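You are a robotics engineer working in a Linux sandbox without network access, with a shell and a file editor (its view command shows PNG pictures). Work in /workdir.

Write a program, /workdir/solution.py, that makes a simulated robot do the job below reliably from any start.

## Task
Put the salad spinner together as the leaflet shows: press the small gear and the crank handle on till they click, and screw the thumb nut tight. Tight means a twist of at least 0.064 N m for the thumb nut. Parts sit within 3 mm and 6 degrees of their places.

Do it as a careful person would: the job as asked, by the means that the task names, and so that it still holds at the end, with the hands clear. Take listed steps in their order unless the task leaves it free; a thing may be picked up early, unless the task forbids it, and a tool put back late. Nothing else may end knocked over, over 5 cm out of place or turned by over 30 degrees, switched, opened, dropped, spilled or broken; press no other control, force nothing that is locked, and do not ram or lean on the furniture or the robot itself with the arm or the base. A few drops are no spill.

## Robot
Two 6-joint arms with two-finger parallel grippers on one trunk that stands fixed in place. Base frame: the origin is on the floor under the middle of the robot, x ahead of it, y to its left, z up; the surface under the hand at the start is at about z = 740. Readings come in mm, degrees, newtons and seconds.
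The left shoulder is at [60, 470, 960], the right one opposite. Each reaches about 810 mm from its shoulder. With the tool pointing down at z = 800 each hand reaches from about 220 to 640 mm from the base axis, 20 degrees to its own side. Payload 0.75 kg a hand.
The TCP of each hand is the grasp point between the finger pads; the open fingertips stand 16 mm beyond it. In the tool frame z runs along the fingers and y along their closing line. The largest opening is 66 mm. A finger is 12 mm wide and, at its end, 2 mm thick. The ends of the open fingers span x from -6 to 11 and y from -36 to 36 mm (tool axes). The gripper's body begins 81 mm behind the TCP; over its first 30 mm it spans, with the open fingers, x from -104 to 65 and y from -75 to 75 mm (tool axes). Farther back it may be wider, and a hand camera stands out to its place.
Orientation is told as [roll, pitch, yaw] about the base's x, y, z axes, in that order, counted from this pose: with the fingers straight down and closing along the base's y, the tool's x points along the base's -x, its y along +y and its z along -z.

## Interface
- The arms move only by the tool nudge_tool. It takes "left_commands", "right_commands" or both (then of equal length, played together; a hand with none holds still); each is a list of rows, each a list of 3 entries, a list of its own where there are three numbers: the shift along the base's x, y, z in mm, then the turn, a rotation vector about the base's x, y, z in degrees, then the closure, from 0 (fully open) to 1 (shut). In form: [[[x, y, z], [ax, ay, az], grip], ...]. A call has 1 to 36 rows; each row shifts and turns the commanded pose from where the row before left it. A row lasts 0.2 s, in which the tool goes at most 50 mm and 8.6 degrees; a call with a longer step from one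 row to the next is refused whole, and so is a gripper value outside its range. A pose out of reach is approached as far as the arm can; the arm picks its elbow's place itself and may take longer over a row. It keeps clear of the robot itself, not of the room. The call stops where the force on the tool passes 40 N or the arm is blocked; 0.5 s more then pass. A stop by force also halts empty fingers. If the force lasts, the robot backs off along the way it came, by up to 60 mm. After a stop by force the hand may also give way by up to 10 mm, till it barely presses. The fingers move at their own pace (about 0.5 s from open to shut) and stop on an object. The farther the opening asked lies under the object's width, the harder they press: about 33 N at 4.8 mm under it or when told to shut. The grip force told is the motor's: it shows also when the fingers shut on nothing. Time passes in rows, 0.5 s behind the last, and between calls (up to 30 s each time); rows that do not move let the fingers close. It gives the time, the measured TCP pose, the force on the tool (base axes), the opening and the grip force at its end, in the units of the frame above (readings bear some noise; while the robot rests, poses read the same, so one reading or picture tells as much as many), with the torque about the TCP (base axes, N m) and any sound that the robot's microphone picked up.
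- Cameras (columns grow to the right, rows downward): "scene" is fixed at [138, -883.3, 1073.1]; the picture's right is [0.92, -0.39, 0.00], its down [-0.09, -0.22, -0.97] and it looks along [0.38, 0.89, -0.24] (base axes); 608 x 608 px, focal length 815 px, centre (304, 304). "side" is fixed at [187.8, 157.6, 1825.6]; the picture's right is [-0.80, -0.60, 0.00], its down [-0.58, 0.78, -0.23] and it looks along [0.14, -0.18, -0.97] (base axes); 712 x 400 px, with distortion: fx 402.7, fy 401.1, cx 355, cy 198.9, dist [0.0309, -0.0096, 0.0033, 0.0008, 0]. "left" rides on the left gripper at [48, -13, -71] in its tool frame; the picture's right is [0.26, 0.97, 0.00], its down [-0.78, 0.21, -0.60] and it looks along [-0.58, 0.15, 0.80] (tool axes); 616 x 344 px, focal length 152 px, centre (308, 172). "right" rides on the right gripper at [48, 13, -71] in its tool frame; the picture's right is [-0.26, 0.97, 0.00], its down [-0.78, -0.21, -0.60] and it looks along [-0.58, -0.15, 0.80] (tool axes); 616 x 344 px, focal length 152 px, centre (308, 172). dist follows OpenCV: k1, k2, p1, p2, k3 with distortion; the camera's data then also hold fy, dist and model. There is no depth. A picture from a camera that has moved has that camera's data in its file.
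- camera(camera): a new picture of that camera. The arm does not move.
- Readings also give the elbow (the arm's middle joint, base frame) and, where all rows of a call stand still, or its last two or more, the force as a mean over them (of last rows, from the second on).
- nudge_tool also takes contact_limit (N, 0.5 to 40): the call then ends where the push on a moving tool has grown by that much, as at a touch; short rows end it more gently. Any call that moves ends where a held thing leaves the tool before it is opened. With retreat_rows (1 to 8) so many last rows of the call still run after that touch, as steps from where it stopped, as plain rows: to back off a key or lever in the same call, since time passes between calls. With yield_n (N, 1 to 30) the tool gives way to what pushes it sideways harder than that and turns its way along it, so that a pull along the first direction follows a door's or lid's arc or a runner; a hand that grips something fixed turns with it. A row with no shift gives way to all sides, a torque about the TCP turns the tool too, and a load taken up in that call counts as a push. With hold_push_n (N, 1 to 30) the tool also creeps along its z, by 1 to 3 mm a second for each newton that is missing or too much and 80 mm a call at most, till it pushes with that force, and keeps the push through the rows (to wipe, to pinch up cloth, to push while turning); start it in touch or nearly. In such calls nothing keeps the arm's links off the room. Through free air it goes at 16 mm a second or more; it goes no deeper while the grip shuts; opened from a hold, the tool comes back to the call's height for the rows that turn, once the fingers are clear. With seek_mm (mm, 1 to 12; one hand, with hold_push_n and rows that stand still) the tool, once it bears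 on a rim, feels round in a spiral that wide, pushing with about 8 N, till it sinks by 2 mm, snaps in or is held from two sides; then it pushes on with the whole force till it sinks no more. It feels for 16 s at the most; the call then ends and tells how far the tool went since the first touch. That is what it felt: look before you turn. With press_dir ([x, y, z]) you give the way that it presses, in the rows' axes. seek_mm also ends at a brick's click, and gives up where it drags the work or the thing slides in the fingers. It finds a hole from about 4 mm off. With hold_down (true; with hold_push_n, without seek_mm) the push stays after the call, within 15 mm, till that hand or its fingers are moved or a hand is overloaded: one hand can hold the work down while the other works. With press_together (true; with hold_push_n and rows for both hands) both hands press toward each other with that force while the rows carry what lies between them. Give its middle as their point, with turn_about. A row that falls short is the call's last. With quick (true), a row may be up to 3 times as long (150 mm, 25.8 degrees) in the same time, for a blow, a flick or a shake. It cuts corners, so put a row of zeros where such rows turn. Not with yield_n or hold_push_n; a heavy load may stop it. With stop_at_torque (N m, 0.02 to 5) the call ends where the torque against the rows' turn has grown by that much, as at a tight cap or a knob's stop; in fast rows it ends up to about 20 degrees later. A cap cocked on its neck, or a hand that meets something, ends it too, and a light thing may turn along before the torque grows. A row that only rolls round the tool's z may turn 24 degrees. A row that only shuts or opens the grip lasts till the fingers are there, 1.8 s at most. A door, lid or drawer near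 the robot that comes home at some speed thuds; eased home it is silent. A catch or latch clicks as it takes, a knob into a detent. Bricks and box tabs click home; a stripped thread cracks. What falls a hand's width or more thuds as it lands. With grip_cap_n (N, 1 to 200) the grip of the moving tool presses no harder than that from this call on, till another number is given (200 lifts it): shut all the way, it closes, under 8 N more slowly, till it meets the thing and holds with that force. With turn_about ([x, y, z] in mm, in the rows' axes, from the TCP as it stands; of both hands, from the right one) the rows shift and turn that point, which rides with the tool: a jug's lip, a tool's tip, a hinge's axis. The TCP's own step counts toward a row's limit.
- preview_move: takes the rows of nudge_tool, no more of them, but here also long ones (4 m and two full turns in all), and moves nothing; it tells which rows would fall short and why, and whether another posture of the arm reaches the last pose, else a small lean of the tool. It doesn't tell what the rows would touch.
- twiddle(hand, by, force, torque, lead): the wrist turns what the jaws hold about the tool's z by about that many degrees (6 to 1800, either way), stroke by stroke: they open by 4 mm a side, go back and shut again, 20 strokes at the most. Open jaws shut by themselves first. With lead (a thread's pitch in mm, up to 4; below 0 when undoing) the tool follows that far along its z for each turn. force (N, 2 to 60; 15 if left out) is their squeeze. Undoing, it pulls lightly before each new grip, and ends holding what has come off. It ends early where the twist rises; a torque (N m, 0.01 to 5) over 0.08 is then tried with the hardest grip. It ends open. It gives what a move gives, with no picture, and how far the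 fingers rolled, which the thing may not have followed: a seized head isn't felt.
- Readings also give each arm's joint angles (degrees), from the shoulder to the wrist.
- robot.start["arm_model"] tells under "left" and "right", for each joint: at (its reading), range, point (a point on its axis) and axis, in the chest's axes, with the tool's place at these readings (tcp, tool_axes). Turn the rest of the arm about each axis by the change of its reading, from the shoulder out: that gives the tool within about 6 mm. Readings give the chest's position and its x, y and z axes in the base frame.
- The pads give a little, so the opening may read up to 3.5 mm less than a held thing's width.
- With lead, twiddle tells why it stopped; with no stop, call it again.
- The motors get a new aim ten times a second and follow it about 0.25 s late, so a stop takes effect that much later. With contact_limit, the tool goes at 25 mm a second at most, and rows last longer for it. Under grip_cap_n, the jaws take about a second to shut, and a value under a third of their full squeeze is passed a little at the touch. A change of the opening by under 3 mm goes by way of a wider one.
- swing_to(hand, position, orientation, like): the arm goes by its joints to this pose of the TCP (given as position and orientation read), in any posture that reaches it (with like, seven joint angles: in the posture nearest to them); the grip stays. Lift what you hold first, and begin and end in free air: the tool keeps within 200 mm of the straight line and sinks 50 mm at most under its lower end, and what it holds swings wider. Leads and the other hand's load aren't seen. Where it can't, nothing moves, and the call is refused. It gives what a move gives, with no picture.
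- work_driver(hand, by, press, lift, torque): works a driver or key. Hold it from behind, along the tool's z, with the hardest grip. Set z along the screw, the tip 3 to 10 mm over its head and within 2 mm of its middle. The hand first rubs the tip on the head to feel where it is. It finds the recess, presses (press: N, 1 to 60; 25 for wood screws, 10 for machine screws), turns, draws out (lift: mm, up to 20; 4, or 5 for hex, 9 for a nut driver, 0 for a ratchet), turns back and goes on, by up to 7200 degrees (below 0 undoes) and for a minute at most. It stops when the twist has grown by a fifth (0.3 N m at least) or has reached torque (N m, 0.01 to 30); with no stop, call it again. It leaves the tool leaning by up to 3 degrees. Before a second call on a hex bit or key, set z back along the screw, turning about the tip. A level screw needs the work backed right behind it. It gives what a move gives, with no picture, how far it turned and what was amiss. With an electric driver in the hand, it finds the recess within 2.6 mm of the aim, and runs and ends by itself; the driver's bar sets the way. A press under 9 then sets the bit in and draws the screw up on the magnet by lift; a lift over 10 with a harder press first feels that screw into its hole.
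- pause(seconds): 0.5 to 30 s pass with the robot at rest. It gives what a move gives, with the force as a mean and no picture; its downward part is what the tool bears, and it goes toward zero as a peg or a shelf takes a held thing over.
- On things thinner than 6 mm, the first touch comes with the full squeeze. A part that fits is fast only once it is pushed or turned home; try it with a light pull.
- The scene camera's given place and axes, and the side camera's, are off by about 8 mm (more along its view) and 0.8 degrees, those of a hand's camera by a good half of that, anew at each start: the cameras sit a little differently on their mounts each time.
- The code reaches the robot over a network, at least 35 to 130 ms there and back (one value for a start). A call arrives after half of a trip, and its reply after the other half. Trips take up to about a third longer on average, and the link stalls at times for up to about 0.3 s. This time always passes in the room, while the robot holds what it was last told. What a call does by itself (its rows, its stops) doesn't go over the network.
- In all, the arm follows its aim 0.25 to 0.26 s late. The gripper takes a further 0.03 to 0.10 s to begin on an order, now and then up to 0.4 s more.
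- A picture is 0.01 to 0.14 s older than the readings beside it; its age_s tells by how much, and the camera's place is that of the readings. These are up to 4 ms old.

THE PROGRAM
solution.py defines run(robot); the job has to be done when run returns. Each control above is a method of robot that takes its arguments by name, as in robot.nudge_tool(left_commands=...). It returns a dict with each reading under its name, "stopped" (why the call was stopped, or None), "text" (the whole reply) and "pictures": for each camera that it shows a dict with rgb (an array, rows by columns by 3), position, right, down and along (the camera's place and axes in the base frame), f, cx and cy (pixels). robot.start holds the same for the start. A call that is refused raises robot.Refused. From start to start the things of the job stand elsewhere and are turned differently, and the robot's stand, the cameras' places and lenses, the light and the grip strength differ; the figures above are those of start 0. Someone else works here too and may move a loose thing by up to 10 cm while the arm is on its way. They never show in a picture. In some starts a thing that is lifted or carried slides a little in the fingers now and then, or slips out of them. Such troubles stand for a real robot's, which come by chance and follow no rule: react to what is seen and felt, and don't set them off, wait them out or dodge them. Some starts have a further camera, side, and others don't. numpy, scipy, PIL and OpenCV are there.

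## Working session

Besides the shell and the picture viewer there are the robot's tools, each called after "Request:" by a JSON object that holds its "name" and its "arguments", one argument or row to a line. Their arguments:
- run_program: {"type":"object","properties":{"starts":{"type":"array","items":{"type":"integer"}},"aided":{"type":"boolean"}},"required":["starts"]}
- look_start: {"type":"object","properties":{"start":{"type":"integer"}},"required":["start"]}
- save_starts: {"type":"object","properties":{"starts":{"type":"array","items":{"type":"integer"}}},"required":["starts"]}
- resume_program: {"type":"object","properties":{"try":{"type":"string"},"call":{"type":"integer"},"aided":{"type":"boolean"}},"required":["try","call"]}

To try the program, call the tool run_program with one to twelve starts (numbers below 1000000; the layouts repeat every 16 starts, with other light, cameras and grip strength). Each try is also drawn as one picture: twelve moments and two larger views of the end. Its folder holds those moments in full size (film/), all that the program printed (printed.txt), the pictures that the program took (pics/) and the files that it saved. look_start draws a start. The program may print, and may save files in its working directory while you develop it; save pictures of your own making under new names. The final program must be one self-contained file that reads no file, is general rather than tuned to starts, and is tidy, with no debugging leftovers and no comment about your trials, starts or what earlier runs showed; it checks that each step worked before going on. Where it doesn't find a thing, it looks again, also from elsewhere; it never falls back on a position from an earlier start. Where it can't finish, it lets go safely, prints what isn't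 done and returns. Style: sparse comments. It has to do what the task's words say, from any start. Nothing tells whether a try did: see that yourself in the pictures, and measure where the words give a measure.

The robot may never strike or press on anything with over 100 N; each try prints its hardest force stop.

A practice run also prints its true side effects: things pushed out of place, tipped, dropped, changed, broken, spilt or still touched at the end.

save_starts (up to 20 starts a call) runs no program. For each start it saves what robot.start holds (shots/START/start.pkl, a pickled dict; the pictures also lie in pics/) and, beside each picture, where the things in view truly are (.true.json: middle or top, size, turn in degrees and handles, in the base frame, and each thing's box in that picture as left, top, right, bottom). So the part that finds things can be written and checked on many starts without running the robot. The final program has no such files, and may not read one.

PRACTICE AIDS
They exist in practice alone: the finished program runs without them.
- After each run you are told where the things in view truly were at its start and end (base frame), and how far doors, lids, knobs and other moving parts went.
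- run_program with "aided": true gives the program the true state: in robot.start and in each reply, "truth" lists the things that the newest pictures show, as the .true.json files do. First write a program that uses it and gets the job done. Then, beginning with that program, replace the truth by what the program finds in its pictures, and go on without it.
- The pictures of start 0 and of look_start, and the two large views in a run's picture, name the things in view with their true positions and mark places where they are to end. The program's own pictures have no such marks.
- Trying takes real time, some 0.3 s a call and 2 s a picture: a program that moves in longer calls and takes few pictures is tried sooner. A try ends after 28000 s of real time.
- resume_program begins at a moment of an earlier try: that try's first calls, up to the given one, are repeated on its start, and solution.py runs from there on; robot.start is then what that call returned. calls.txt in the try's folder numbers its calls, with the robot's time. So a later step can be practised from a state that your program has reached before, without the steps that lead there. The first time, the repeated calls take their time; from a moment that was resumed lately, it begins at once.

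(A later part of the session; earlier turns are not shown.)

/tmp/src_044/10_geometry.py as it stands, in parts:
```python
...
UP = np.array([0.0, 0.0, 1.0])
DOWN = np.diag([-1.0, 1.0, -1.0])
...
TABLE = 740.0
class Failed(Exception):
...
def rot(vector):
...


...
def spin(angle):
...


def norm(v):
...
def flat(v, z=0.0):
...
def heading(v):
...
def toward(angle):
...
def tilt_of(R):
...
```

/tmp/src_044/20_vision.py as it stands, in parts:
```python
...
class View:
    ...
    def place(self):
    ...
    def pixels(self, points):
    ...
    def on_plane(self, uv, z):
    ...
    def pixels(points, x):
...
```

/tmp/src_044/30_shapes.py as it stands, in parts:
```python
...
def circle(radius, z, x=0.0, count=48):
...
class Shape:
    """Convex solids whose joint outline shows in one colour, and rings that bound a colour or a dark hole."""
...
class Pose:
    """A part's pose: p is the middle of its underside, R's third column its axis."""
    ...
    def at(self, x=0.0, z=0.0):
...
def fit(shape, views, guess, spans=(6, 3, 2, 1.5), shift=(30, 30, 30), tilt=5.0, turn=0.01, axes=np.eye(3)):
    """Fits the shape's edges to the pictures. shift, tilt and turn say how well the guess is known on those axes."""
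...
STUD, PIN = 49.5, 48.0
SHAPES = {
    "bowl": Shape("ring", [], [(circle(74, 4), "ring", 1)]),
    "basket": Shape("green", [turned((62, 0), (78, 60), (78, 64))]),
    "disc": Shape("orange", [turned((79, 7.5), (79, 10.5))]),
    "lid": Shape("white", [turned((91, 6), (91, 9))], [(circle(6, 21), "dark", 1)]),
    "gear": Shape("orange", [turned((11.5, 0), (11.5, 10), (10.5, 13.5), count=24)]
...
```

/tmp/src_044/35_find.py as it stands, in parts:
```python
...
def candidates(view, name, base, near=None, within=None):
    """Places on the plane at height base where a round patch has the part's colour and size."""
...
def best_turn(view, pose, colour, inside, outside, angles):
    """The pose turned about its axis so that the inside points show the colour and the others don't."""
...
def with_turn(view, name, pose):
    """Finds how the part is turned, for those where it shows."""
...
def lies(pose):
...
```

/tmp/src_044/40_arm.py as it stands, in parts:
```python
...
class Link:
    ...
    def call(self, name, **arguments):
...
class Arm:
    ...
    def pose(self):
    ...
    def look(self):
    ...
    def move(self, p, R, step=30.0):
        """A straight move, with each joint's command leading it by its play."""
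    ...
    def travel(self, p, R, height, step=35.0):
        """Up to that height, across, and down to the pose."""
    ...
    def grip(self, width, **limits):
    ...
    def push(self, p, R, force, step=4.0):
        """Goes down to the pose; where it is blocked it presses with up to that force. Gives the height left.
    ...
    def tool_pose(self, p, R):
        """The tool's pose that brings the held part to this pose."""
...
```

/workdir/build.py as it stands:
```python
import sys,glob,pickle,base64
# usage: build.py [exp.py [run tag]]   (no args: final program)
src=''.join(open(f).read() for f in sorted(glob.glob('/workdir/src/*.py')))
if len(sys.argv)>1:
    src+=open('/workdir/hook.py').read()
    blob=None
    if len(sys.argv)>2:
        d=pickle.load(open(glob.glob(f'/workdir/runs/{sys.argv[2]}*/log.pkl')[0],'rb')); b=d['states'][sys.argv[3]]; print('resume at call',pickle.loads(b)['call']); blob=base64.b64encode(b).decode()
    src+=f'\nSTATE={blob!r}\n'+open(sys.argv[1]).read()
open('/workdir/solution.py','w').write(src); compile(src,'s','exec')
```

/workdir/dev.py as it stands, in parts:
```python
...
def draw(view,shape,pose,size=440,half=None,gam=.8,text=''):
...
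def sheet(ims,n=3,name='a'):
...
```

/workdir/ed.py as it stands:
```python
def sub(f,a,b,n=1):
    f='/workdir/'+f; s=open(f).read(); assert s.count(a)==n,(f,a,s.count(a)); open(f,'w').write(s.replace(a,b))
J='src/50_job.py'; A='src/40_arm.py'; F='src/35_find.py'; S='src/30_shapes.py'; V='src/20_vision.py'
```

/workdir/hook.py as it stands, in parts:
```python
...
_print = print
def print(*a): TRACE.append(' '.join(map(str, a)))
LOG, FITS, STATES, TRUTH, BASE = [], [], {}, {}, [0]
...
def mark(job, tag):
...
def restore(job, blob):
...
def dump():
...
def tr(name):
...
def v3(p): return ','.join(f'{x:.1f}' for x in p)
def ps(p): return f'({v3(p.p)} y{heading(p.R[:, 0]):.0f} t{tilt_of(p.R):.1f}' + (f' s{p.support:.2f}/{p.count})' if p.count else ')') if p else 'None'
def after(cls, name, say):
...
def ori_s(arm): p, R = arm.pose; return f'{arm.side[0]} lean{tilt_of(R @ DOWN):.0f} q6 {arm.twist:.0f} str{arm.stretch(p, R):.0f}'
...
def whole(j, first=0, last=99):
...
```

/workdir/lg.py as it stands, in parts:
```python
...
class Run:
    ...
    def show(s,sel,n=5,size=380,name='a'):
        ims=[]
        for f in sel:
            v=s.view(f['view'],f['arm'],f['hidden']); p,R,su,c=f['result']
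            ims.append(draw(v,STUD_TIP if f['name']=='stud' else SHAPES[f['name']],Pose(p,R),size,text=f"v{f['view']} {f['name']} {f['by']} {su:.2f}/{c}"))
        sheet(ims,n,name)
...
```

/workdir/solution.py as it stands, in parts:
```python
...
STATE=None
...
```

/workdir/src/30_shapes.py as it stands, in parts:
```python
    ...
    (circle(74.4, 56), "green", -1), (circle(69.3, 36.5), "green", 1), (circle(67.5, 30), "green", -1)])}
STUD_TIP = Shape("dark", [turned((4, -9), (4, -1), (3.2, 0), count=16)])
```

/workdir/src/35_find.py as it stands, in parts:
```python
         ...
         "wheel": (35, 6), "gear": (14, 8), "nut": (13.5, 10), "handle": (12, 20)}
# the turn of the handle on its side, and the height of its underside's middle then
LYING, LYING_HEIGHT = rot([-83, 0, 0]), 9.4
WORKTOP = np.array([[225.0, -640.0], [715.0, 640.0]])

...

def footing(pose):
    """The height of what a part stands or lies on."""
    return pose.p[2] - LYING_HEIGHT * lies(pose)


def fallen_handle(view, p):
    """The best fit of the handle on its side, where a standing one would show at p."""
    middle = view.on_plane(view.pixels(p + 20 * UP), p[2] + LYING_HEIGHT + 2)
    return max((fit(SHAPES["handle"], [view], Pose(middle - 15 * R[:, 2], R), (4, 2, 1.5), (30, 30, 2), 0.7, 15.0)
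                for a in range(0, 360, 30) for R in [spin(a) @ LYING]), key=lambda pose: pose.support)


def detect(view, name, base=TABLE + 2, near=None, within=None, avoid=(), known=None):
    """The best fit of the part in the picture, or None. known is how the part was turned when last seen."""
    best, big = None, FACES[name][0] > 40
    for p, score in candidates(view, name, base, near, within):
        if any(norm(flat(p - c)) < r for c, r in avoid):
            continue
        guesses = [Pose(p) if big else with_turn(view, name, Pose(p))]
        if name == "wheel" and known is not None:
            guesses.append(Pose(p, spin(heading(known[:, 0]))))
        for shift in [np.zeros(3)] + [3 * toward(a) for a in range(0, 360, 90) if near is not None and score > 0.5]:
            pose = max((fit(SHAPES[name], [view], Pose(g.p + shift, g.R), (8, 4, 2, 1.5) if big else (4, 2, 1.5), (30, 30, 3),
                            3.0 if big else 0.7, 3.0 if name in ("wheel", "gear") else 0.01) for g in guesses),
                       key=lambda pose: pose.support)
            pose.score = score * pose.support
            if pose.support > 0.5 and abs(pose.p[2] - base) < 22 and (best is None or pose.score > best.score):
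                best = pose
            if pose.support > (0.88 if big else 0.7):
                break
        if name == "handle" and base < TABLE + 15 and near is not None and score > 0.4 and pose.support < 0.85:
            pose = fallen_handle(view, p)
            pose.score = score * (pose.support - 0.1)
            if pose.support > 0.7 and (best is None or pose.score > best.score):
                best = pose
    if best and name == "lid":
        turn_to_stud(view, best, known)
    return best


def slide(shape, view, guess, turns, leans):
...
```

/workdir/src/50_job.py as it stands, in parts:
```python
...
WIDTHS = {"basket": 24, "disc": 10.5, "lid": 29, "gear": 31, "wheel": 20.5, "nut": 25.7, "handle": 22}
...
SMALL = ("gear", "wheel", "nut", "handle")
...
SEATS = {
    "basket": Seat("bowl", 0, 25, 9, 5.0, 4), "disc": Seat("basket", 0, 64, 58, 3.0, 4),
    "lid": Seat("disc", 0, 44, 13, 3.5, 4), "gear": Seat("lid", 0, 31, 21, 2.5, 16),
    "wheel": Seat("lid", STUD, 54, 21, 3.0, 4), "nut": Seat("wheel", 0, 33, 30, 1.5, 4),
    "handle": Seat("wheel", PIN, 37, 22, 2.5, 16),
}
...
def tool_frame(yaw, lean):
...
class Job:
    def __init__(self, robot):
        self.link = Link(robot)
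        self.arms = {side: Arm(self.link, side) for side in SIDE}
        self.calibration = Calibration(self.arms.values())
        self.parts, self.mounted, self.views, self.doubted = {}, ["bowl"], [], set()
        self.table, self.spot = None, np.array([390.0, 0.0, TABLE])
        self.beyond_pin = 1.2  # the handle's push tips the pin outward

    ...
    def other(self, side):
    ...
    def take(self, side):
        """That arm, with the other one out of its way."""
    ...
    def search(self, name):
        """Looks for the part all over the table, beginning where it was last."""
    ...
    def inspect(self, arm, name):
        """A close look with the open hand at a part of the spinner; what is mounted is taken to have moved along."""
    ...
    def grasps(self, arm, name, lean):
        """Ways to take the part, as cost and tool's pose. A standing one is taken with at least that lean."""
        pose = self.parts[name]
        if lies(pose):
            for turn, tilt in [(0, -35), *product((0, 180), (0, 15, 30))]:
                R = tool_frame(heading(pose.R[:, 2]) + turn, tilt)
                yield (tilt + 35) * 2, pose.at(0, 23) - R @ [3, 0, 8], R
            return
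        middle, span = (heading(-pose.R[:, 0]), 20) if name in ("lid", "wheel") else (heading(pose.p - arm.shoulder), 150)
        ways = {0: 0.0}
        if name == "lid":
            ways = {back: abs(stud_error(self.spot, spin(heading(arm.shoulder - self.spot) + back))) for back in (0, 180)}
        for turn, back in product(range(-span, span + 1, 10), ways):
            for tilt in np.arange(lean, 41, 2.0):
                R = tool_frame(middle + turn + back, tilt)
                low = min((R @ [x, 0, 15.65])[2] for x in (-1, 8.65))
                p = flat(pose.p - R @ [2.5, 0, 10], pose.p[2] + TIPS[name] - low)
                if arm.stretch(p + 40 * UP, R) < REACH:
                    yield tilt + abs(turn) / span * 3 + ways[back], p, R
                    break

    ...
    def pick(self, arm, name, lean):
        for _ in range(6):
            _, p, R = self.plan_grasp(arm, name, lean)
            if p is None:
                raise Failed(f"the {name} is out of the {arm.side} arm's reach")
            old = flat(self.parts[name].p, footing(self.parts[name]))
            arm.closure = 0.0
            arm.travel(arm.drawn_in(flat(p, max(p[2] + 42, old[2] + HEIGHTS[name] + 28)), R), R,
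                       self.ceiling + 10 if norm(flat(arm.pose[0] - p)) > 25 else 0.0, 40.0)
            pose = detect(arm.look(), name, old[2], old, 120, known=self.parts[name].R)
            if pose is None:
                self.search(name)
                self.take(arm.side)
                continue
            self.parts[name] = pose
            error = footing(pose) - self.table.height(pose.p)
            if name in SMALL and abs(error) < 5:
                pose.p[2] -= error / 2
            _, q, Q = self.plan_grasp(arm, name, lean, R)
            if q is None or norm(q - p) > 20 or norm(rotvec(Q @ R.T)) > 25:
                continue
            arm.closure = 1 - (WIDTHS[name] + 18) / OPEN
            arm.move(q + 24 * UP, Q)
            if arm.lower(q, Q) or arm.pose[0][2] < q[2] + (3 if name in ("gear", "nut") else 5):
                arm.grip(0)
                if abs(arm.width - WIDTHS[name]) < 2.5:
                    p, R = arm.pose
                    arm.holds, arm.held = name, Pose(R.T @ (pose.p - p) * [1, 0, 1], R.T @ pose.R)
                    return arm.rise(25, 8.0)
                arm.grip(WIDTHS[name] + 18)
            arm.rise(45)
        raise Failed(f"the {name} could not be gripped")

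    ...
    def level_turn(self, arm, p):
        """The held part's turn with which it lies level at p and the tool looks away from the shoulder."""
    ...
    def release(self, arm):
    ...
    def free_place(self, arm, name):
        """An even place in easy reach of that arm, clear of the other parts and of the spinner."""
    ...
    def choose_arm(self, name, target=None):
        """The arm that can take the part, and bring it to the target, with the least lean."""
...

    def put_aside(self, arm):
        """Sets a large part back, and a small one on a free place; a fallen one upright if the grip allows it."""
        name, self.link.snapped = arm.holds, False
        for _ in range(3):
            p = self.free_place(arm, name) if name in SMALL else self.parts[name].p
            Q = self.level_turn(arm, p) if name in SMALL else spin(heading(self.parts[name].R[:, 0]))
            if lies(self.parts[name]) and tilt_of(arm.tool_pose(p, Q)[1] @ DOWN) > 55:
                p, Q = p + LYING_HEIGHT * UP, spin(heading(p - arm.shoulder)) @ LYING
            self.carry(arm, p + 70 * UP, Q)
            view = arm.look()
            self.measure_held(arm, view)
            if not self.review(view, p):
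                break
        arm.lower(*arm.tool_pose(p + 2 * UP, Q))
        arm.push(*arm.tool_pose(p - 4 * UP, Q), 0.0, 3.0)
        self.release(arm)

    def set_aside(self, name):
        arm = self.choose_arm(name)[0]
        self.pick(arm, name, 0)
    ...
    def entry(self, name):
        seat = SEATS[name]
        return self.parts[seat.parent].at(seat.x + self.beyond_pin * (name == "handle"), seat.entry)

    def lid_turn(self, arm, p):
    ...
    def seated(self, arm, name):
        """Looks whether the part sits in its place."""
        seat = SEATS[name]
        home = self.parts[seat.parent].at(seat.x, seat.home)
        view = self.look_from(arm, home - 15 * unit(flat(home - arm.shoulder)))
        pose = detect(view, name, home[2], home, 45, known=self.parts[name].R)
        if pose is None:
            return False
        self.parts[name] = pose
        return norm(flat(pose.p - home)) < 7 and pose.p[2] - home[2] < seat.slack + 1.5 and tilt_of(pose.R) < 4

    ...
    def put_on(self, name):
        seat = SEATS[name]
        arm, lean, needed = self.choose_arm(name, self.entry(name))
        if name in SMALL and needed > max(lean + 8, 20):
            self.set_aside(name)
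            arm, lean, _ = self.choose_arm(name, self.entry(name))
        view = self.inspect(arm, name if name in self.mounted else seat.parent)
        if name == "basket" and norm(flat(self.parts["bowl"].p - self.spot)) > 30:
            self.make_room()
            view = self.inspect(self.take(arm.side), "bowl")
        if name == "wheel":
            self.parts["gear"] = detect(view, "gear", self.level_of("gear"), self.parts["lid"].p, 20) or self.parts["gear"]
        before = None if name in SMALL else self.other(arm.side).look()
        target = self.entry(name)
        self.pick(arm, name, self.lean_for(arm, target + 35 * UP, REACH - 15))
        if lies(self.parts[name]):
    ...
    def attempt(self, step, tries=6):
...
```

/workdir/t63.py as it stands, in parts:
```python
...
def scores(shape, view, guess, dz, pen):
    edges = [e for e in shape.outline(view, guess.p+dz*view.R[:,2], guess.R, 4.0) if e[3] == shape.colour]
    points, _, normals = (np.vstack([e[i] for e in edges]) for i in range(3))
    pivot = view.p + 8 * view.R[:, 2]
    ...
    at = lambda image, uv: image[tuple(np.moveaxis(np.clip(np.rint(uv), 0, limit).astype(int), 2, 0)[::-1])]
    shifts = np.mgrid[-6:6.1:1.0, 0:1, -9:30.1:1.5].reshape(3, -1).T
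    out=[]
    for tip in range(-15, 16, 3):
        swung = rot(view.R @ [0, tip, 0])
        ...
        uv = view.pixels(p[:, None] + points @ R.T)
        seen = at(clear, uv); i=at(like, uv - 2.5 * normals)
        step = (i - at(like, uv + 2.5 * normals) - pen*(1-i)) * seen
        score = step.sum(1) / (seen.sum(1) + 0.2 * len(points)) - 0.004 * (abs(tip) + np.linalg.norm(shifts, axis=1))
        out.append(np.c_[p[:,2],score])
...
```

```bash
cd /workdir && python3 - <<'E'
from ed import *
sub(F,'''    shifts = np.mgrid[-6:6.1:1.0, 0:1, -9:30.1:1.5].reshape(3, -1).T
''','''    shifts = np.mgrid[-6:6.1:1.0, 0:1, -9:30.1:1.5].reshape(3, -1).T
    strict = 1.5 * (len(edges) > 1)  # among several rings, one that misses the part shows that they are mixed up
''')
sub(F,'''            seen = at(clear, uv)
            step = (at(like, uv - 2.5 * normals) - at(like, uv + 2.5 * normals)) * seen
''','''            seen, inside = at(clear, uv), at(like, uv - 2.5 * normals)
            step = (inside - at(like, uv + 2.5 * normals) - strict * (1 - inside)) * seen
''')
sub(J,'''        self.parts, self.mounted, self.views, self.doubted = {}, ["bowl"], [], set()
''','''        self.parts, self.mounted, self.views, self.doubted, self.carriers = {}, ["bowl"], [], set(), {}
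''')
sub(J,'''        return norm(flat(pose.p - home)) < 7 and pose''','''        off = 25 if name in ("basket", "lid") else 7  # these two only sink when centred, and may take the bowl along
        return norm(flat(pose.p - home)) < off and pose''')
sub(J,'''        seat = SEATS[name]
        arm, lean, needed = self.choose_arm(name, self.entry(name))
''','''        if name in self.carriers and self.seated(self.take(self.carriers.pop(name)), name):
            return self.mounted.append(name)
        arm, lean, needed = self.choose_arm(name, self.entry(name))
''')
sub(J,'''        view = self.inspect(arm, name if name in self.mounted else seat.parent)
''','''        covers = name not in SMALL and norm(flat(self.parts[name].p - self.parts["bowl"].p)) < 60
        view = self.inspect(arm, name if covers else SEATS[name].parent)
''')
E
grep -n -A36 "def put_on" src/50_job.py
```

```text
595:    def put_on(self, name):
596-        if name in self.carriers and self.seated(self.take(self.carriers.pop(name)), name):
597-            return self.mounted.append(name)
598-        arm, lean, needed = self.choose_arm(name, self.entry(name))
599-        if name in SMALL and needed > max(lean + 8, 20):
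600-            self.set_aside(name)
601-            arm, lean, _ = self.choose_arm(name, self.entry(name))
602-        covers = name not in SMALL and norm(flat(self.parts[name].p - self.parts["bowl"].p)) < 60
603-        view = self.inspect(arm, name if covers else SEATS[name].parent)
604-        if name == "basket" and norm(flat(self.parts["bowl"].p - self.spot)) > 30:
605-            self.make_room()
606-            view = self.inspect(self.take(arm.side), "bowl")
607-        if name == "wheel":
608-            self.parts["gear"] = detect(view, "gear", self.level_of("gear"), self.parts["lid"].p, 20) or self.parts["gear"]
609-        before = None if name in SMALL else self.other(arm.side).look()
610-        target = self.entry(name)
611-        self.pick(arm, name, self.lean_for(arm, target + 35 * UP, REACH - 15))
612-        if lies(self.parts[name]):
613-            raise Failed(f"the {name} has fallen over")
614-        Q = {"wheel": self.meshing_turn, "lid": self.lid_turn}.get(name, self.level_turn)(arm, target)
615-        self.carry(arm, target + 25 * UP if name in SMALL else flat(target, self.ceiling), Q)
616-        self.measure(arm)
617-        if before and name not in self.doubted and self.bowl_change(before) > 0.16:
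618-            self.doubted.add(name)
619-            raise Failed("the spinner seems to have been moved")
620-        self.insert(arm, name, Q)
621-        self.release(arm)
622-        if name in CLICKS and not self.link.snapped:
623-            self.press_home(arm, name)
624-        if not self.seated(arm, name) and not (name in CLICKS and self.link.snapped):
625-            raise Failed(f"the {name} is not in its place")
626-        self.mounted += [name] * (name not in self.mounted)
627-
628-    def turn_lid(self):
629-        """Puts the lid on anew if its stud points away from the right arm."""
630-        if abs(stud_error(self.parts["lid"].p, self.parts["lid"].R)) > 50:
631-            self.put_on("lid")
```

```bash
cd /workdir && python3 - <<'E'
from ed import *
sub(J,'''        if name in self.carriers and self.seated(self.take(self.carriers.pop(name)), name):
            return self.mounted.append(name)
''','''        if name in self.carriers and name not in self.mounted and self.seated(self.take(self.carriers[name]), name):
            return self.mounted.append(name)
''')
sub(J,'''        before = None if name in SMALL else self.other(arm.side).look()
        target = self.entry(name)
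''','''        before, target = None, self.entry(name)
        if name not in SMALL:
            before, self.carriers[name] = self.other(arm.side).look(), arm.side
''')
E
time python3 t62.py
```

```text
034_start33 84 [ 3.06 -0.44 53.66] dz 1.2 t1.4 s0.29/163 true depth 55
034_start33 90 [ 3.04 -0.34 53.52] dz 3.7 t0.6 s0.27/149 true depth 57
034_start33 101 [ 3.33 -0.36 53.57] dz 3.9 t0.7 s0.25/142 true depth 58
045_start76 81 [ 2.03  0.37 54.67] dz -2.0 t1.1 s0.31/157 true depth 53
045_start76 87 [ 2.05  0.4  54.68] dz -0.8 t0.2 s0.33/167 true depth 54
045_start76 94 [ 2.24  0.44 54.58] dz -1.9 t0.7 s0.33/169 true depth 53
045_start80 127 [ 3.94  0.3  54.52] dz 1.1 t1.4 s0.24/144 true depth 56
045_start80 133 [ 4.14  0.35 54.52] dz 1.3 t0.5 s0.27/157 true depth 56
045_start80 145 [ 5.5   0.17 54.6 ] dz 1.0 t1.0 s0.28/162 true depth 56
047_start103 89 [ 0.56  0.21 39.35] dz -0.2 t0.4 s0.29/126 true depth 39
047_start103 95 [ 0.59  0.2  39.37] dz -1.3 t0.2 s0.32/138 true depth 38
046_start104 100 [ 5.71  0.12 54.96] dz -1.5 t1.3 s0.24/115 true depth 54
046_start104 107 [ 7.55  0.72 55.73] dz -2.3 t1.2 s0.30/143 true depth 54
046_start104 116 [ 9.03  0.71 53.56] dz -2.1 t0.2 s0.28/129 true depth 52
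046_start104 120 [ 9.22  0.63 53.52] dz -2.2 t0.4 s0.30/138 true depth 52
046_start104 128 [10.01  0.46 51.09] dz -2.0 t0.2 s0.28/123 true depth 50
046_start104 136 [ 9.64  0.36 47.26] dz -2.5 t0.4 s0.31/131 true depth 46
046_start104 162 [10.49 -0.38 30.91] dz -0.4 t3.3 s0.14/40 true depth 32
216 bad 0 median count 110.5
real	0m53.843s
user	1m34.953s
sys	0m10.331s
```

```bash
cd /workdir && cat > t64.py <<'E'
from lg import *
r=Run('045_start85')
FLIPPED=rot([0,-14.3,0])@rot([180,0,0])
def fallen_wheel(view, p):
    middle = view.on_plane(view.pixels(p + 6 * UP), p[2] + 22)
    pad = circle(5, -5, x=52, count=12)
    R = best_turn(view, Pose(middle), "green", pad, np.vstack([pad @ spin(a).T for a in (-30, 30)]), range(0, 360, 3))[0].R
    return max((fit(SHAPES["wheel"], [view], Pose(middle + 2*UP, spin(a) @ R @ FLIPPED), (4,2,1.5), (30,30,2), 1.5, 3.0) for a in (-6, 0, 6)), key=lambda p:p.support)
ims=[]
for i,w in enumerate(r.d['views']):
    if 275<=w['call']<312 or i in (54,):
        v=r.view(i)
        for p,s in candidates(v,'wheel',742,np.array([384,-398.,0]),100)[:1]:
            u=fit(SHAPES['wheel'],[v],with_turn(v,'wheel',Pose(p)),(4,2,1.5),(30,30,3),.7,3.0)
            t=time.time(); f=fallen_wheel(v,p)
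            print(i,w['side'],'dist %.0f'%norm(v.eye-p),p,'%.2f up %.2f'%(s,u.support),'flip',f.p,'y%.0f t%.0f s%.2f/%d'%(heading(f.R[:,0]),tilt_of(f.R),f.support,f.count),'%.1fs'%(time.time()-t))
            ims.append(draw(v,SHAPES['wheel'],f,380,text=str(i)))
sheet(ims,4)
E
python3 t64.py
```

```text
54 right dist 142 [ 383. -357.  742.] 0.90 up 0.63 flip [ 387.22 -359.91  764.89] y-6 t166 s0.16/53 0.2s
56 right dist 146 [ 397. -413.  742.] 0.64 up 0.11 flip [ 401.65 -407.62  767.13] y132 t166 s0.16/53 0.4s
57 right dist 261 [ 409. -413.  742.] 0.76 up 0.24 flip [ 405.35 -411.62  766.74] y138 t166 s0.45/66 0.2s
58 right dist 277 [ 409. -409.  742.] 0.73 up 0.35 flip [ 403.36 -410.78  767.06] y139 t166 s0.47/67 0.2s
59 right dist 244 [ 429. -411.  742.] 0.50 up 0.05 flip [ 430.84 -410.82  766.24] y-133 t166 s0.08/14 0.2s
60 right dist 331 [ 413. -419.  742.] 0.83 up 0.30 flip [ 407.1  -410.22  766.58] y139 t166 s0.48/93 0.2s
62 left dist 533 [ 415. -433.  742.] 0.69 up 0.23 flip [ 396.83 -388.57  765.87] y-115 t166 s0.26/18 0.2s
```

View /workdir/v/a.png

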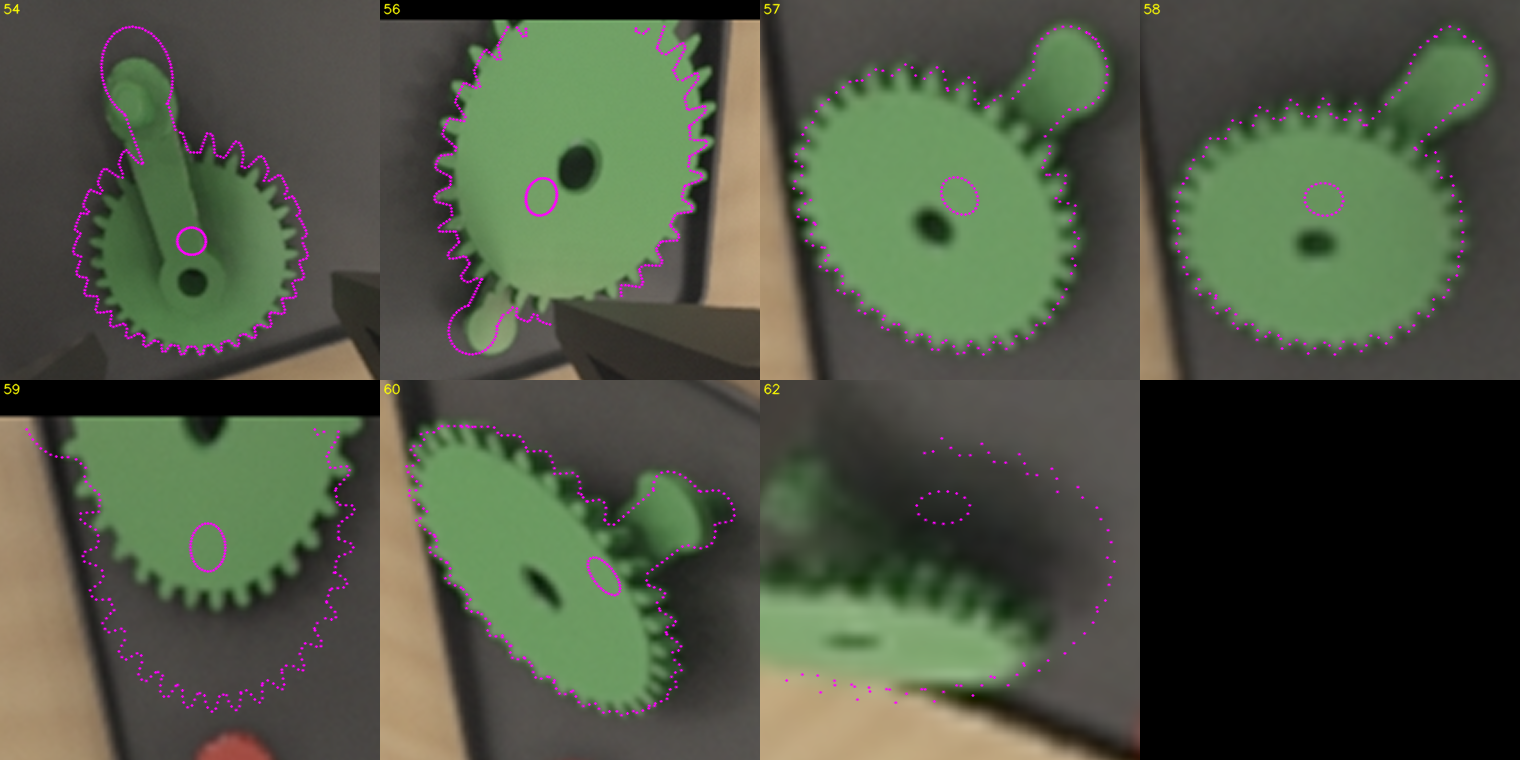

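```bash
cd /workdir && cp -r src /tmp/src_047 && python3 - <<'E'
from ed import *
sub(S,'''STUD_TIP = ''','''WHEEL_FROM_BELOW = Shape("green", SHAPES["wheel"].solids, [(circle(5.3, 0), "dark", 1)])
STUD_TIP = ''')
sub(F,'''# the turn of the handle on its side, and the height of its underside's middle then
LYING, LYING_HEIGHT = rot([-83, 0, 0]), 9.4
''','''# how the handle lies on its side and the wheel on its back
FALLEN = {"handle": rot([-83, 0, 0]), "wheel": rot([-165.7, 0, 0]) @ spin(-90)}
''')
sub(F,'''def footing(pose):
    """The height of what a part stands or lies on."""
    return pose.p[2] - LYING_HEIGHT * lies(pose)
''','''def lowest(name, R):
    return np.min(np.vstack(SHAPES[name].solids) @ R[2])


def footing(name, pose):
    """The height of what a part stands or lies on."""
    return pose.p[2] + (lowest(name, pose.R) if lies(pose) else 0)
''')
sub(F,'''    middle = view.on_plane(view.pixels(p + 20 * UP), p[2] + LYING_HEIGHT + 2)
''','''    middle = view.on_plane(view.pixels(p + 20 * UP), p[2] + 11.4)
''')
sub(F,'''for R in [spin(a) @ LYING]), key=lambda pose: pose.support)
''','''for R in [spin(a) @ FALLEN["handle"]]), key=lambda pose: pose.support)


def fallen_wheel(view, p):
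    """The best fit of the wheel on its back, where an upright one would show at p."""
    middle, crank = view.on_plane(view.pixels(p + 6 * UP), p[2] + 22) + 2 * UP, circle(5, -7, x=52, count=12)
    R = best_turn(view, Pose(middle), "green", crank, np.vstack([crank @ spin(a).T for a in (-30, 30)]), range(0, 360, 3))[0].R
    return max((fit(WHEEL_FROM_BELOW, [view], Pose(middle + shift, spin(a - 90) @ R @ FALLEN["wheel"]), (8, 4, 2, 1.5), (30, 30, 2), 1.5, 3.0)
                for a in (-8, -4, 0, 4, 8) for shift in [0] + [4 * toward(b) for b in (0, 120, 240)]), key=lambda pose: pose.support)
''')
E
cat > t64.py <<'E'
from lg import *
r=Run('045_start85')
print(FALLEN['wheel'],lowest('wheel',FALLEN['wheel']),lowest('handle',FALLEN['handle']))
ims=[]
for i,w in enumerate(r.d['views']):
    if 275<=w['call']<312 or i in (54,):
        v=r.view(i)
        for p,s in candidates(v,'wheel',742,np.array([384,-398.,0]),100)[:1]:
            u=fit(SHAPES['wheel'],[v],with_turn(v,'wheel',Pose(p)),(4,2,1.5),(30,30,3),.7,3.0)
            t=time.time(); f=fallen_wheel(v,p)
            print(i,w['side'],'dist %.0f'%norm(v.eye-p),p,'%.2f up %.2f'%(s,u.support),'flip',f.p,'y%.0f t%.0f s%.2f/%d'%(heading(f.R[:,0]),tilt_of(f.R),f.support,f.count),'%.1fs'%(time.time()-t))
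            ims.append(draw(v,WHEEL_FROM_BELOW,f,380,text=str(i)))
sheet(ims,4)
E
python3 t64.py
```

```text
[[ 0.    1.    0.  ]
 [ 0.97 -0.    0.25]
 [ 0.25 -0.   -0.97]] -24.985625502253477 -9.473166951592914
54 right dist 142 [ 383. -357.  742.] 0.90 up 0.63 flip [ 383.23 -357.93  759.73] y-5 t167 s0.41/123 2.5s
56 right dist 146 [ 397. -413.  742.] 0.64 up 0.11 flip [ 405.41 -408.84  767.41] y138 t165 s0.62/197 1.7s
57 right dist 261 [ 409. -413.  742.] 0.76 up 0.24 flip [ 404.69 -411.23  766.75] y138 t166 s0.61/92 1.4s
58 right dist 277 [ 409. -409.  742.] 0.73 up 0.35 flip [ 402.85 -410.5   767.19] y138 t166 s0.64/90 2.5s
59 right dist 244 [ 429. -411.  742.] 0.50 up 0.05 flip [ 426.76 -408.14  766.13] y-128 t166 s0.07/13 2.5s
60 right dist 331 [ 413. -419.  742.] 0.83 up 0.30 flip [ 406.93 -410.08  766.88] y139 t166 s0.61/123 1.4s
62 left dist 533 [ 415. -433.  742.] 0.69 up 0.23 flip [ 390.59 -391.59  765.83] y-112 t166 s0.34/20 1.2s
```

```bash
cd /workdir && python3 - <<'E'
from ed import *
sub(F,'''            if pose.support > 0.7 and (best is None or pose.score > best.score):
                best = pose
''','''            if pose.support > 0.7 and (best is None or pose.score > best.score):
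                best = pose
        if name == "wheel" and base < TABLE + 15 and near is not None and score > 0.55 and best is None:
            pose = fallen_wheel(view, p)
            pose.score = score * pose.support
            best = pose if pose.support > 0.5 else None
''')
sub(J,'''            for turn, tilt in [(0, -35), *product((0, 180), (0, 15, 30))]:
                R = tool_frame(heading(pose.R[:, 2]) + turn, tilt)
                yield (tilt + 35) * 2, pose.at(0, 23) - R @ [3, 0, 8], R
''','''            end, axis = (pose.at(PIN, 21), 0) if name == "wheel" else (pose.at(0, 23), 2)
            for turn, tilt in [(0, -35), *product((0, 180), (0, 15, 30))]:
                R = tool_frame(heading(pose.R[:, axis]) + turn, tilt)
                yield (tilt + 35) * 2, end - R @ [3, 0, 8], R
''')
sub(J,"footing(self.parts[name]))","footing(name, self.parts[name]))")
sub(J,"footing(pose) -","footing(name, pose) -")
sub(J,'''                if abs(arm.width - WIDTHS[name]) < 2.5:
                    p, R = arm.pose''','''                if abs(arm.width - WIDTHS[name] + 3 * (name == "wheel" and lies(pose))) < 2.5:
                    p, R = arm.pose''')
sub(J,'''        name, self.link.snapped = arm.holds, False
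        for _ in range(3):
            p = self.free_place(arm, name) if name in SMALL else self.parts[name].p
            Q = self.level_turn(arm, p) if name in SMALL else spin(heading(self.parts[name].R[:, 0]))
            if lies(self.parts[name]) and tilt_of(arm.tool_pose(p, Q)[1] @ DOWN) > 55:
                p, Q = p + LYING_HEIGHT * UP, spin(heading(p - arm.shoulder)) @ LYING
''','''        name, self.link.snapped = arm.holds, False
        fallen = lies(self.parts[name])
        for _ in range(3):
            p = self.free_place(arm, name) if name in SMALL else self.parts[name].p
            Q = self.level_turn(arm, p) if name in SMALL else spin(heading(self.parts[name].R[:, 0]))
            if fallen:
                Q = self.righting_turn(arm, p)
                p = p - lowest(name, Q) * UP
''')
sub(J,'''        arm.push(*arm.tool_pose(p - 4 * UP, Q), 0.0, 3.0)
        self.release(arm)
''','''        arm.push(*arm.tool_pose(p - 4 * UP, Q), 0.0, 3.0)
        self.release(arm)
        if fallen:
            self.search(name)
''')
sub(J,'''    def put_aside(self, arm):
''','''    def righting_turn(self, arm, p):
        """The turn in which a fallen part is set down: the handle upright, the wheel on its rim, to tip on its face.

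        If the grip doesn't allow that, it is laid down so that the next grip will.
        """
        out = heading(p - arm.shoulder)
        if arm.holds == "wheel":
            Q = tool_frame(out, 72) @ arm.held.R
            return Q if tilt_of(Q) < 70 else spin(out) @ FALLEN["wheel"]
        Q = self.level_turn(arm, p)
        return Q if tilt_of(arm.tool_pose(p, Q)[1] @ DOWN) < 55 else spin(out) @ FALLEN["handle"]

    def put_aside(self, arm):
''')
sub(J,'''        """Sets a large part back, and a small one on a free place; a fallen one upright if the grip allows it."""''','''        """Sets a large part back, and a small one on a free place."""''')
E
cat x11.py; grep -n "LYING" src/*
```

```text
def run(robot):
    for t in robot.start.get('truth', []): TRUTH[t['name'].split()[-1]] = t
    j=Job(robot)
    if STATE: restore(j,STATE)
    try: go(j)
    except Exception: print(traceback.format_exc()); _print('CRASH')
    dump()
_carry, _grasps, DONE = Job.carry, Job.grasps, set()
def carry(j, arm, p, Q):
    name = arm.holds
    if name in DROPS and name not in DONE and traceback.extract_stack()[-2].name == 'put_on':
        DONE.add(name); rng = j.rng
        tool, R = arm.tool_pose(p, Q); p0, R0 = arm.pose; z = tool[2] + max(j.ceiling - p[2], 0)
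        d = unit(flat(tool - p0)); L = norm(flat(tool - p0)); s = DROPS[name](rng, L)
        R1 = rot(rotvec(R @ R0.T) * s / L) @ R0
        if name == 'handle' and TOPPLE: R1 = rot(toward(rng.uniform(0, 360)) * 35) @ R1; z = 830
        arm.travel(arm.drawn_in(flat(p0 + d * max(s - 30, 0), z), R1), R1, z, 25.0)
        j.link.call('nudge_tool', **{arm.side + '_commands': [[list(map(float, d * 10)), [0, 0, 0], g] for g in (1, 1 - (WIDTHS[name] + 1) / 66, 0.3, 0.3)]})
        arm.grip(0); j.link.call('pause', seconds=1.0)
        print(f'Trouble INJECT {name} at {s:.0f}/{L:.0f} -> {tr(name)}')
        raise Failed('injected')
    return _carry(j, arm, p, Q)
Job.carry = carry
def grasps(j, arm, name, lean):
    return [g for g in _grasps(j, arm, name, lean) if name != 'lid' or not REVERSE or g[0] >= 180]
Job.grasps = grasps
after(Job, 'turn_lid', lambda j, r: f'{ps(j.parts["lid"])} {tr("lid")}')
after(Job, 'put_aside', lambda j, r, arm: f'{ori_s(arm)} {ps(j.parts["handle"])} {tr("handle")}')
def go(j):
    j.rng = np.random.default_rng(int(abs(j.link.reading['right_position'][0] * 10 + j.link.reading['left_ft_force'][0] * 1000)))
    whole(j)
REVERSE, TOPPLE = True, True
DROPS = {n: (lambda rng, L: rng.uniform(0, max(L - 125, 1))) for n in ('wheel', 'handle')}
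```

```bash
cd /workdir && sed -i 's/"stud" if shape is STUD_TIP else .?.)/"stud" if shape is STUD_TIP else "below" if shape is WHEEL_FROM_BELOW else "?")/' hook.py && sed -i "s/STUD_TIP if f\['name'\]=='stud' else SHAPES/STUD_TIP if f['name']=='stud' else WHEEL_FROM_BELOW if f['name']=='below' else SHAPES/" lg.py && cat > x16.py <<'E'
def run(robot):
    for t in robot.start.get('truth', []): TRUTH[t['name'].split()[-1]] = t
    j=Job(robot)
    if STATE: restore(j,STATE)
    try: go(j)
    except Exception: print(traceback.format_exc()); _print('CRASH')
    dump()
after(Job, 'measure_held', lambda j, r, arm, v: f'{ps(r)} {tr(arm.holds)} {ori_s(arm)} w{arm.width}' if lies(j.parts[arm.holds]) else '')
after(Job, 'release', lambda j, r, arm: f'{ori_s(arm)} {tr("wheel")}')
after(Job, 'righting_turn', lambda j, r, arm, p: f'{tilt_of(r):.0f}')
after(Arm, 'grip', lambda arm, r, w, **k: f'{w} -> {arm.width} tcp {v3(arm.pose[0])} {tr("wheel")}')
def go(j): whole(j, 0, 7)
E
python3 build.py x16.py 045_start85 6; sed -n 272,277p runs/045_start85/calls.txt
```

```text
resume at call 260
272 308.7 s nudge_tool
273 309.5 s nudge_tool
274 314.9 s nudge_tool
275 315.0 s camera
276 316.6 s nudge_tool
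277 322.1 s nudge_tool
```

Request:
{"name": "resume_program", "arguments": {
  "try": "045_start85",
  "call": 275,
  "aided": true
}}

```text
start 85: the program ran to its end; ended at 372 s after 41 calls; force stops 0; side effects: none; picture: runs/049_start85/film.png
truly, at the start (base frame, mm): spinner bowl middle [515.0, -15.0, 783.0], turned -90.0 degrees; spinner basket middle [440.0, 305.0, 776.0], turned -93.0 degrees; drive disc middle [586.0, 192.0, 766.0], turned -93.0 degrees; spinner lid middle [552.0, -260.0, 771.0], turned -90.0 degrees; crank wheel middle [382.0, -359.0, 762.0], turned -7.0 degrees; small gear middle [365.0, 42.0, 747.0], turned 97.0 degrees; thumb nut middle [377.0, -127.0, 747.0], turned 94.0 degrees; crank handle middle [333.0, -274.0, 759.0], turned 179.0 degrees; black parts tray middle [490.0, -305.0, 746.0], turned -90.0 degrees; grey parts tray middle [511.0, 251.0, 746.0], turned -93.0 degrees
truly, at the end (base frame, mm): spinner bowl middle [388.0, 9.0, 783.0], turned -90.0 degrees; spinner basket middle [389.0, 10.0, 781.0], turned -125.0 degrees; drive disc middle [389.0, 9.0, 829.0], turned -68.0 degrees; spinner lid middle [389.0, 10.0, 847.0], turned -126.0 degrees; crank wheel middle [353.0, -38.0, 859.0], turned -125.0 degrees; small gear middle [389.0, 9.0, 848.0], turned 96.0 degrees; thumb nut middle [478.0, -413.0, 751.0], turned 35.0 degrees; crank handle middle [334.0, -273.0, 759.0], turned 179.0 degrees; black parts tray middle [490.0, -304.0, 746.0], turned -90.0 degrees; grey parts tray middle [511.0, 251.0, 746.0], turned -93.0 degrees; green napkin middle [497.0, -636.0, 758.0]
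[]
```

```bash
cd /workdir && ls runs | tail -5; cut -c1-200 runs/049_start85/trace.txt | head -30
```

```text
046_start111
047_start103
047_start104
047_start111
049_start85
 263 inspect: lid (402.0,6.9,818.8 y-125 t0.3 s0.83/181) T(390,10 z820 y-126 t0)
 276 grip: 0 -> 21.1 tcp 432.8,-359.4,768.0 T(431,-348 z744 y45 t0)
 277 pick: wheel (433.4,-357.6,743.5 y45 t0.2 s0.73/218) r lean0 q6 154 str390 w21.1 held 1.5,-0.0,24.5 T(432,-348 z770 y45 t0)
 280 measure: gap 50.5 off -2.4,-2.7 held 2.2,-0.0,25.0 s0.84 w21.1 (370.6,-35.2,890.7 y-125 t2.9) T(353,-40 z889 y-125 t3) F-2 on (401.8,7.7,819.1 y-125 t0.2 s1.00/121)
 283 measure: gap 43.5 off 0.0,1.3 held 2.2,0.0,25.0 s0.84 w21.1 (372.6,-32.8,882.3 y-125 t0.3) T(354,-38 z882 y-126 t1) F3 on (401.2,6.0,817.2 y-125 t0.2 s1.00/141)
 284 dip: (370.8,-34.7,868.1 y-125 t1.4) T(352,-39 z868 y-126 t1) F2
 290 push: 0.0 (373.2,-34.3,839.5 y-125 t0.4) T(355,-39 z841 y-126 t0) F-1
 291 measure: gap 0.1 off 0.2,-0.3 held 2.1,-0.0,24.8 s0.62 w21.1 (373.3,-34.2,839.7 y-125 t1.1) T(355,-39 z841 y-126 t0) F-1 on (401.7,6.3,818.7 y-125 t0.1 s0.84/138)
 294 push: 4 (373.2,-34.8,839.7 y-125 t0.3) T(355,-40 z840 y-125 t0) F2
 295 grip: 34.5 -> 34.9 tcp 375.9,-33.6,864.7 T(353,-38 z841 y-125 t0)
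 296 release: r lean1 q6 3 str562 T(353,-38 z841 y-125 t0)
 299 seated: True (370.9,-33.5,838.7 y-125 t0.1 s0.76/194) rel -2.1,0.5,-1.0 T(353,-38 z841 y-125 t0)
== 7 at call 299 clock 369.0 pics 7 cpu 10 wall 580
```

```bash
cd /workdir && cat > x17.py <<'E'
def run(robot):
    for t in robot.start.get('truth', []): TRUTH[t['name'].split()[-1]] = t
    j=Job(robot)
    if STATE: restore(j,STATE)
    try: go(j)
    except Exception: print(traceback.format_exc()); _print('CRASH')
    dump()
after(Job, 'measure_held', lambda j, r, arm, v: f'{ps(r)} {tr(arm.holds)} {ori_s(arm)} w{arm.width}' if lies(j.parts[arm.holds]) else '')
after(Job, 'release', lambda j, r, arm: f'{ori_s(arm)} {tr("wheel")}')
after(Job, 'righting_turn', lambda j, r, arm, p: f'{tilt_of(r):.0f}')
after(Arm, 'grip', lambda arm, r, w, **k: f'{w} -> {arm.width} tcp {v3(arm.pose[0])} {tr("wheel")}')
def flip(j, rng):
    for _ in range(4):
        j.search('wheel')
        arm = j.choose_arm('wheel')[0]
        j.pick(arm, 'wheel', 0)
        keep = j.parts['wheel']; j.parts['wheel'] = Pose(keep.p, FALLEN['wheel']); p = j.free_place(arm, 'wheel'); j.parts['wheel'] = keep
        out = heading(p - arm.shoulder) + rng.uniform(-50, 50)
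        arm.travel(flat(p, 900), tool_frame(out, 0), 900.0)
        arm.travel(flat(p, 900) + 10 * toward(out), tool_frame(out, 108), 900.0)
        arm.move(flat(p, 852) + 10 * toward(out), tool_frame(out, 108))
        arm.grip(60); j.link.call('pause', seconds=1.0); arm.holds = None
        arm.move(flat(p, 920), tool_frame(out, 80)); arm.travel(flat(p, 930), tool_frame(out, 0), 0.0); arm.look()
        j.parts['wheel'] = Pose(flat(p, 744))
        print('Trouble INJECT', tr('wheel'))
        if TRUTH['wheel']['tilt'] > 90: return True
def fetch(j):
    name = 'wheel'; target = flat(j.spot, 880)
    arm, lean, needed = j.choose_arm(name, target)
    if needed > max(lean + 8, 20):
        j.set_aside(name)
        arm, lean, _ = j.choose_arm(name, target)
    j.pick(arm, name, lean)
    if lies(j.parts[name]): raise Failed('fallen over')
    j.put_aside(arm)
def go(j):
    rng = np.random.default_rng(int(abs(j.link.reading['right_position'][0] * 10 + j.link.reading['left_ft_force'][0] * 1000)))
    whole(j, 0, 0)
    for k in range(2):
        if not flip(j, rng): break
        mark(j, f'f{k}')
        ok = j.attempt(lambda: fetch(j), 3); print('Trouble RESULT', ok, tr('wheel'))
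        if not ok: break
E
python3 build.py x17.py
```

```text
(no output)
```

Request:
{"name": "run_program", "arguments": {
  "starts": [85,86,90,92],
  "aided": true
}}

```text
start 85: the program ran to its end; ended at 74 s after 39 calls; force stops 0; side effects: none; picture: runs/050_start85/film.png
truly, at the start (base frame, mm): spinner bowl middle [515.0, -15.0, 783.0], turned -90.0 degrees; spinner basket middle [440.0, 305.0, 776.0], turned -93.0 degrees; drive disc middle [586.0, 192.0, 766.0], turned -93.0 degrees; spinner lid middle [552.0, -260.0, 771.0], turned -90.0 degrees; crank wheel middle [382.0, -359.0, 762.0], turned -7.0 degrees; small gear middle [365.0, 42.0, 747.0], turned 97.0 degrees; thumb nut middle [377.0, -127.0, 747.0], turned 94.0 degrees; crank handle middle [333.0, -274.0, 759.0], turned 179.0 degrees; black parts tray middle [490.0, -305.0, 746.0], turned -90.0 degrees; grey parts tray middle [511.0, 251.0, 746.0], turned -93.0 degrees
truly, at the end (base frame, mm): spinner bowl middle [515.0, -15.0, 783.0], turned -90.0 degrees; spinner basket middle [440.0, 305.0, 776.0], turned -93.0 degrees; drive disc middle [586.0, 192.0, 766.0], turned -93.0 degrees; spinner lid middle [552.0, -260.0, 771.0], turned -90.0 degrees; crank wheel middle [384.0, -339.0, 762.0], turned 20.0 degrees; small gear middle [365.0, 42.0, 747.0], turned 97.0 degrees; thumb nut middle [377.0, -127.0, 747.0], turned 94.0 degrees; crank handle middle [333.0, -274.0, 759.0], turned 179.0 degrees; black parts tray middle [490.0, -305.0, 746.0], turned -90.0 degrees; green napkin middle [497.0, -636.0, 758.0]; grey parts tray middle [511.0, 251.0, 746.0], turned -93.0 degrees
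CRASH
[]

start 86: the program ran to its end; ended at 126 s after 66 calls; force stops 0; side effects: none; picture: runs/050_start86/film.png
truly, at the start (base frame, mm): spinner bowl middle [438.0, 41.0, 783.0], turned -95.0 degrees; spinner basket middle [481.0, 384.0, 776.0], turned -93.0 degrees; drive disc middle [628.0, 270.0, 766.0], turned -93.0 degrees; spinner lid middle [612.0, -194.0, 772.0], turned -179.0 degrees; crank wheel middle [548.0, -439.0, 759.0], turned 70.0 degrees; small gear middle [413.0, -134.0, 751.0], turned 110.0 degrees; thumb nut middle [470.0, -276.0, 751.0], turned 93.0 degrees; crank handle middle [489.0, -140.0, 759.0], turned 122.0 degrees; grey parts tray middle [553.0, 330.0, 746.0], turned -93.0 degrees; black parts tray middle [544.0, -255.0, 746.0], turned -90.0 degrees
truly, at the end (base frame, mm): spinner bowl middle [438.0, 41.0, 783.0], turned -95.0 degrees; spinner basket middle [481.0, 384.0, 776.0], turned -93.0 degrees; drive disc middle [628.0, 270.0, 766.0], turned -93.0 degrees; spinner lid middle [612.0, -194.0, 772.0], turned -179.0 degrees; crank wheel middle [592.0, -419.0, 767.0], turned -124.0 degrees; small gear middle [413.0, -134.0, 751.0], turned 110.0 degrees; thumb nut middle [470.0, -276.0, 751.0], turned 93.0 degrees; crank handle middle [489.0, -140.0, 759.0], turned 122.0 degrees; grey parts tray middle [553.0, 330.0, 746.0], turned -93.0 degrees; black parts tray middle [544.0, -255.0, 746.0], turned -90.0 degrees; green napkin middle [547.0, -586.0, 758.0]
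CRASH
['Trouble INJECT T(592,-419 z730 y-124 t19)']

start 90: the program ran to its end; ended at 208 s after 100 calls; force stops 0; side effects: none; picture: runs/050_start90/film.png
truly, at the start (base frame, mm): spinner bowl middle [533.0, 49.0, 783.0], turned -77.0 degrees; spinner basket middle [426.0, 393.0, 776.0], turned -94.0 degrees; drive disc middle [571.0, 277.0, 766.0], turned -94.0 degrees; spinner lid middle [552.0, -210.0, 771.0], turned -90.0 degrees; crank wheel middle [381.0, -310.0, 762.0], turned 57.0 degrees; small gear middle [589.0, -342.0, 751.0], turned 129.0 degrees; thumb nut middle [316.0, 2.0, 747.0], turned 106.0 degrees; crank handle middle [347.0, -154.0, 759.0], turned -48.0 degrees; black parts tray middle [490.0, -255.0, 746.0], turned -90.0 degrees; grey parts tray middle [497.0, 337.0, 746.0], turned -94.0 degrees
truly, at the end (base frame, mm): spinner bowl middle [533.0, 49.0, 783.0], turned -77.0 degrees; spinner basket middle [426.0, 393.0, 776.0], turned -94.0 degrees; drive disc middle [571.0, 277.0, 766.0], turned -94.0 degrees; spinner lid middle [552.0, -210.0, 771.0], turned -90.0 degrees; crank wheel middle [546.0, -386.0, 768.0], turned -135.0 degrees; small gear middle [616.0, -328.0, 751.0], turned 130.0 degrees; thumb nut middle [316.0, 2.0, 747.0], turned 106.0 degrees; crank handle middle [347.0, -154.0, 759.0], turned -48.0 degrees; black parts tray middle [490.0, -255.0, 746.0], turned -90.0 degrees; green napkin middle [498.0, -586.0, 758.0]; grey parts tray middle [497.0, 337.0, 746.0], turned -94.0 degrees; blue checked towel middle [777.0, -593.0, 756.0]
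CRASH
['Trouble INJECT T(575,-449 z740 y-156 t0)', 'Trouble INJECT T(546,-386 z742 y-135 t8)']

start 92: the program ran to its end; ended at 338 s after 202 calls; force stops 0; side effects: none; picture: runs/050_start92/film.png
truly, at the start (base frame, mm): spinner bowl middle [576.0, -24.0, 783.0], turned 75.0 degrees; spinner basket middle [411.0, 311.0, 776.0], turned -84.0 degrees; drive disc middle [575.0, 223.0, 766.0], turned -84.0 degrees; spinner lid middle [572.0, -279.0, 772.0], turned 64.0 degrees; crank wheel middle [395.0, -375.0, 762.0], turned -90.0 degrees; small gear middle [349.0, 4.0, 747.0], turned -31.0 degrees; thumb nut middle [298.0, -390.0, 747.0], turned 70.0 degrees; crank handle middle [297.0, -229.0, 755.0], turned -166.0 degrees; black parts tray middle [490.0, -305.0, 746.0], turned -90.0 degrees; grey parts tray middle [491.0, 269.0, 746.0], turned -84.0 degrees; green napkin middle [497.0, -636.0, 758.0]
truly, at the end (base frame, mm): spinner bowl middle [576.0, -24.0, 783.0], turned 75.0 degrees; spinner basket middle [411.0, 311.0, 776.0], turned -84.0 degrees; drive disc middle [575.0, 223.0, 766.0], turned -84.0 degrees; spinner lid middle [598.0, -296.0, 772.0], turned 68.0 degrees; crank wheel middle [565.0, -309.0, 763.0], turned -124.0 degrees; small gear middle [349.0, 4.0, 747.0], turned -31.0 degrees; thumb nut middle [298.0, -390.0, 747.0], turned 70.0 degrees; crank handle middle [301.0, -255.0, 751.0], turned 178.0 degrees; grey parts tray middle [491.0, 269.0, 746.0], turned -84.0 degrees; black parts tray middle [519.0, -328.0, 746.0], turned -86.0 degrees; green napkin middle [497.0, -636.0, 758.0]
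['Trouble INJECT T(405,-96 z740 y-100 t0)', 'Trouble INJECT T(527,-196 z752 y142 t1)', 'Trouble INJECT T(446,-48 z740 y-56 t0)', 'Trouble INJECT T(565,-309 z725 y-124 t160)', 'Trouble: the wheel is nowhere to be seen.', 'Trouble: the wheel is nowhere to be seen.', 'Trouble: the wheel is nowhere to be seen.', 'Trouble RESULT False T(565,-309 z725 y-124 t160)']
```

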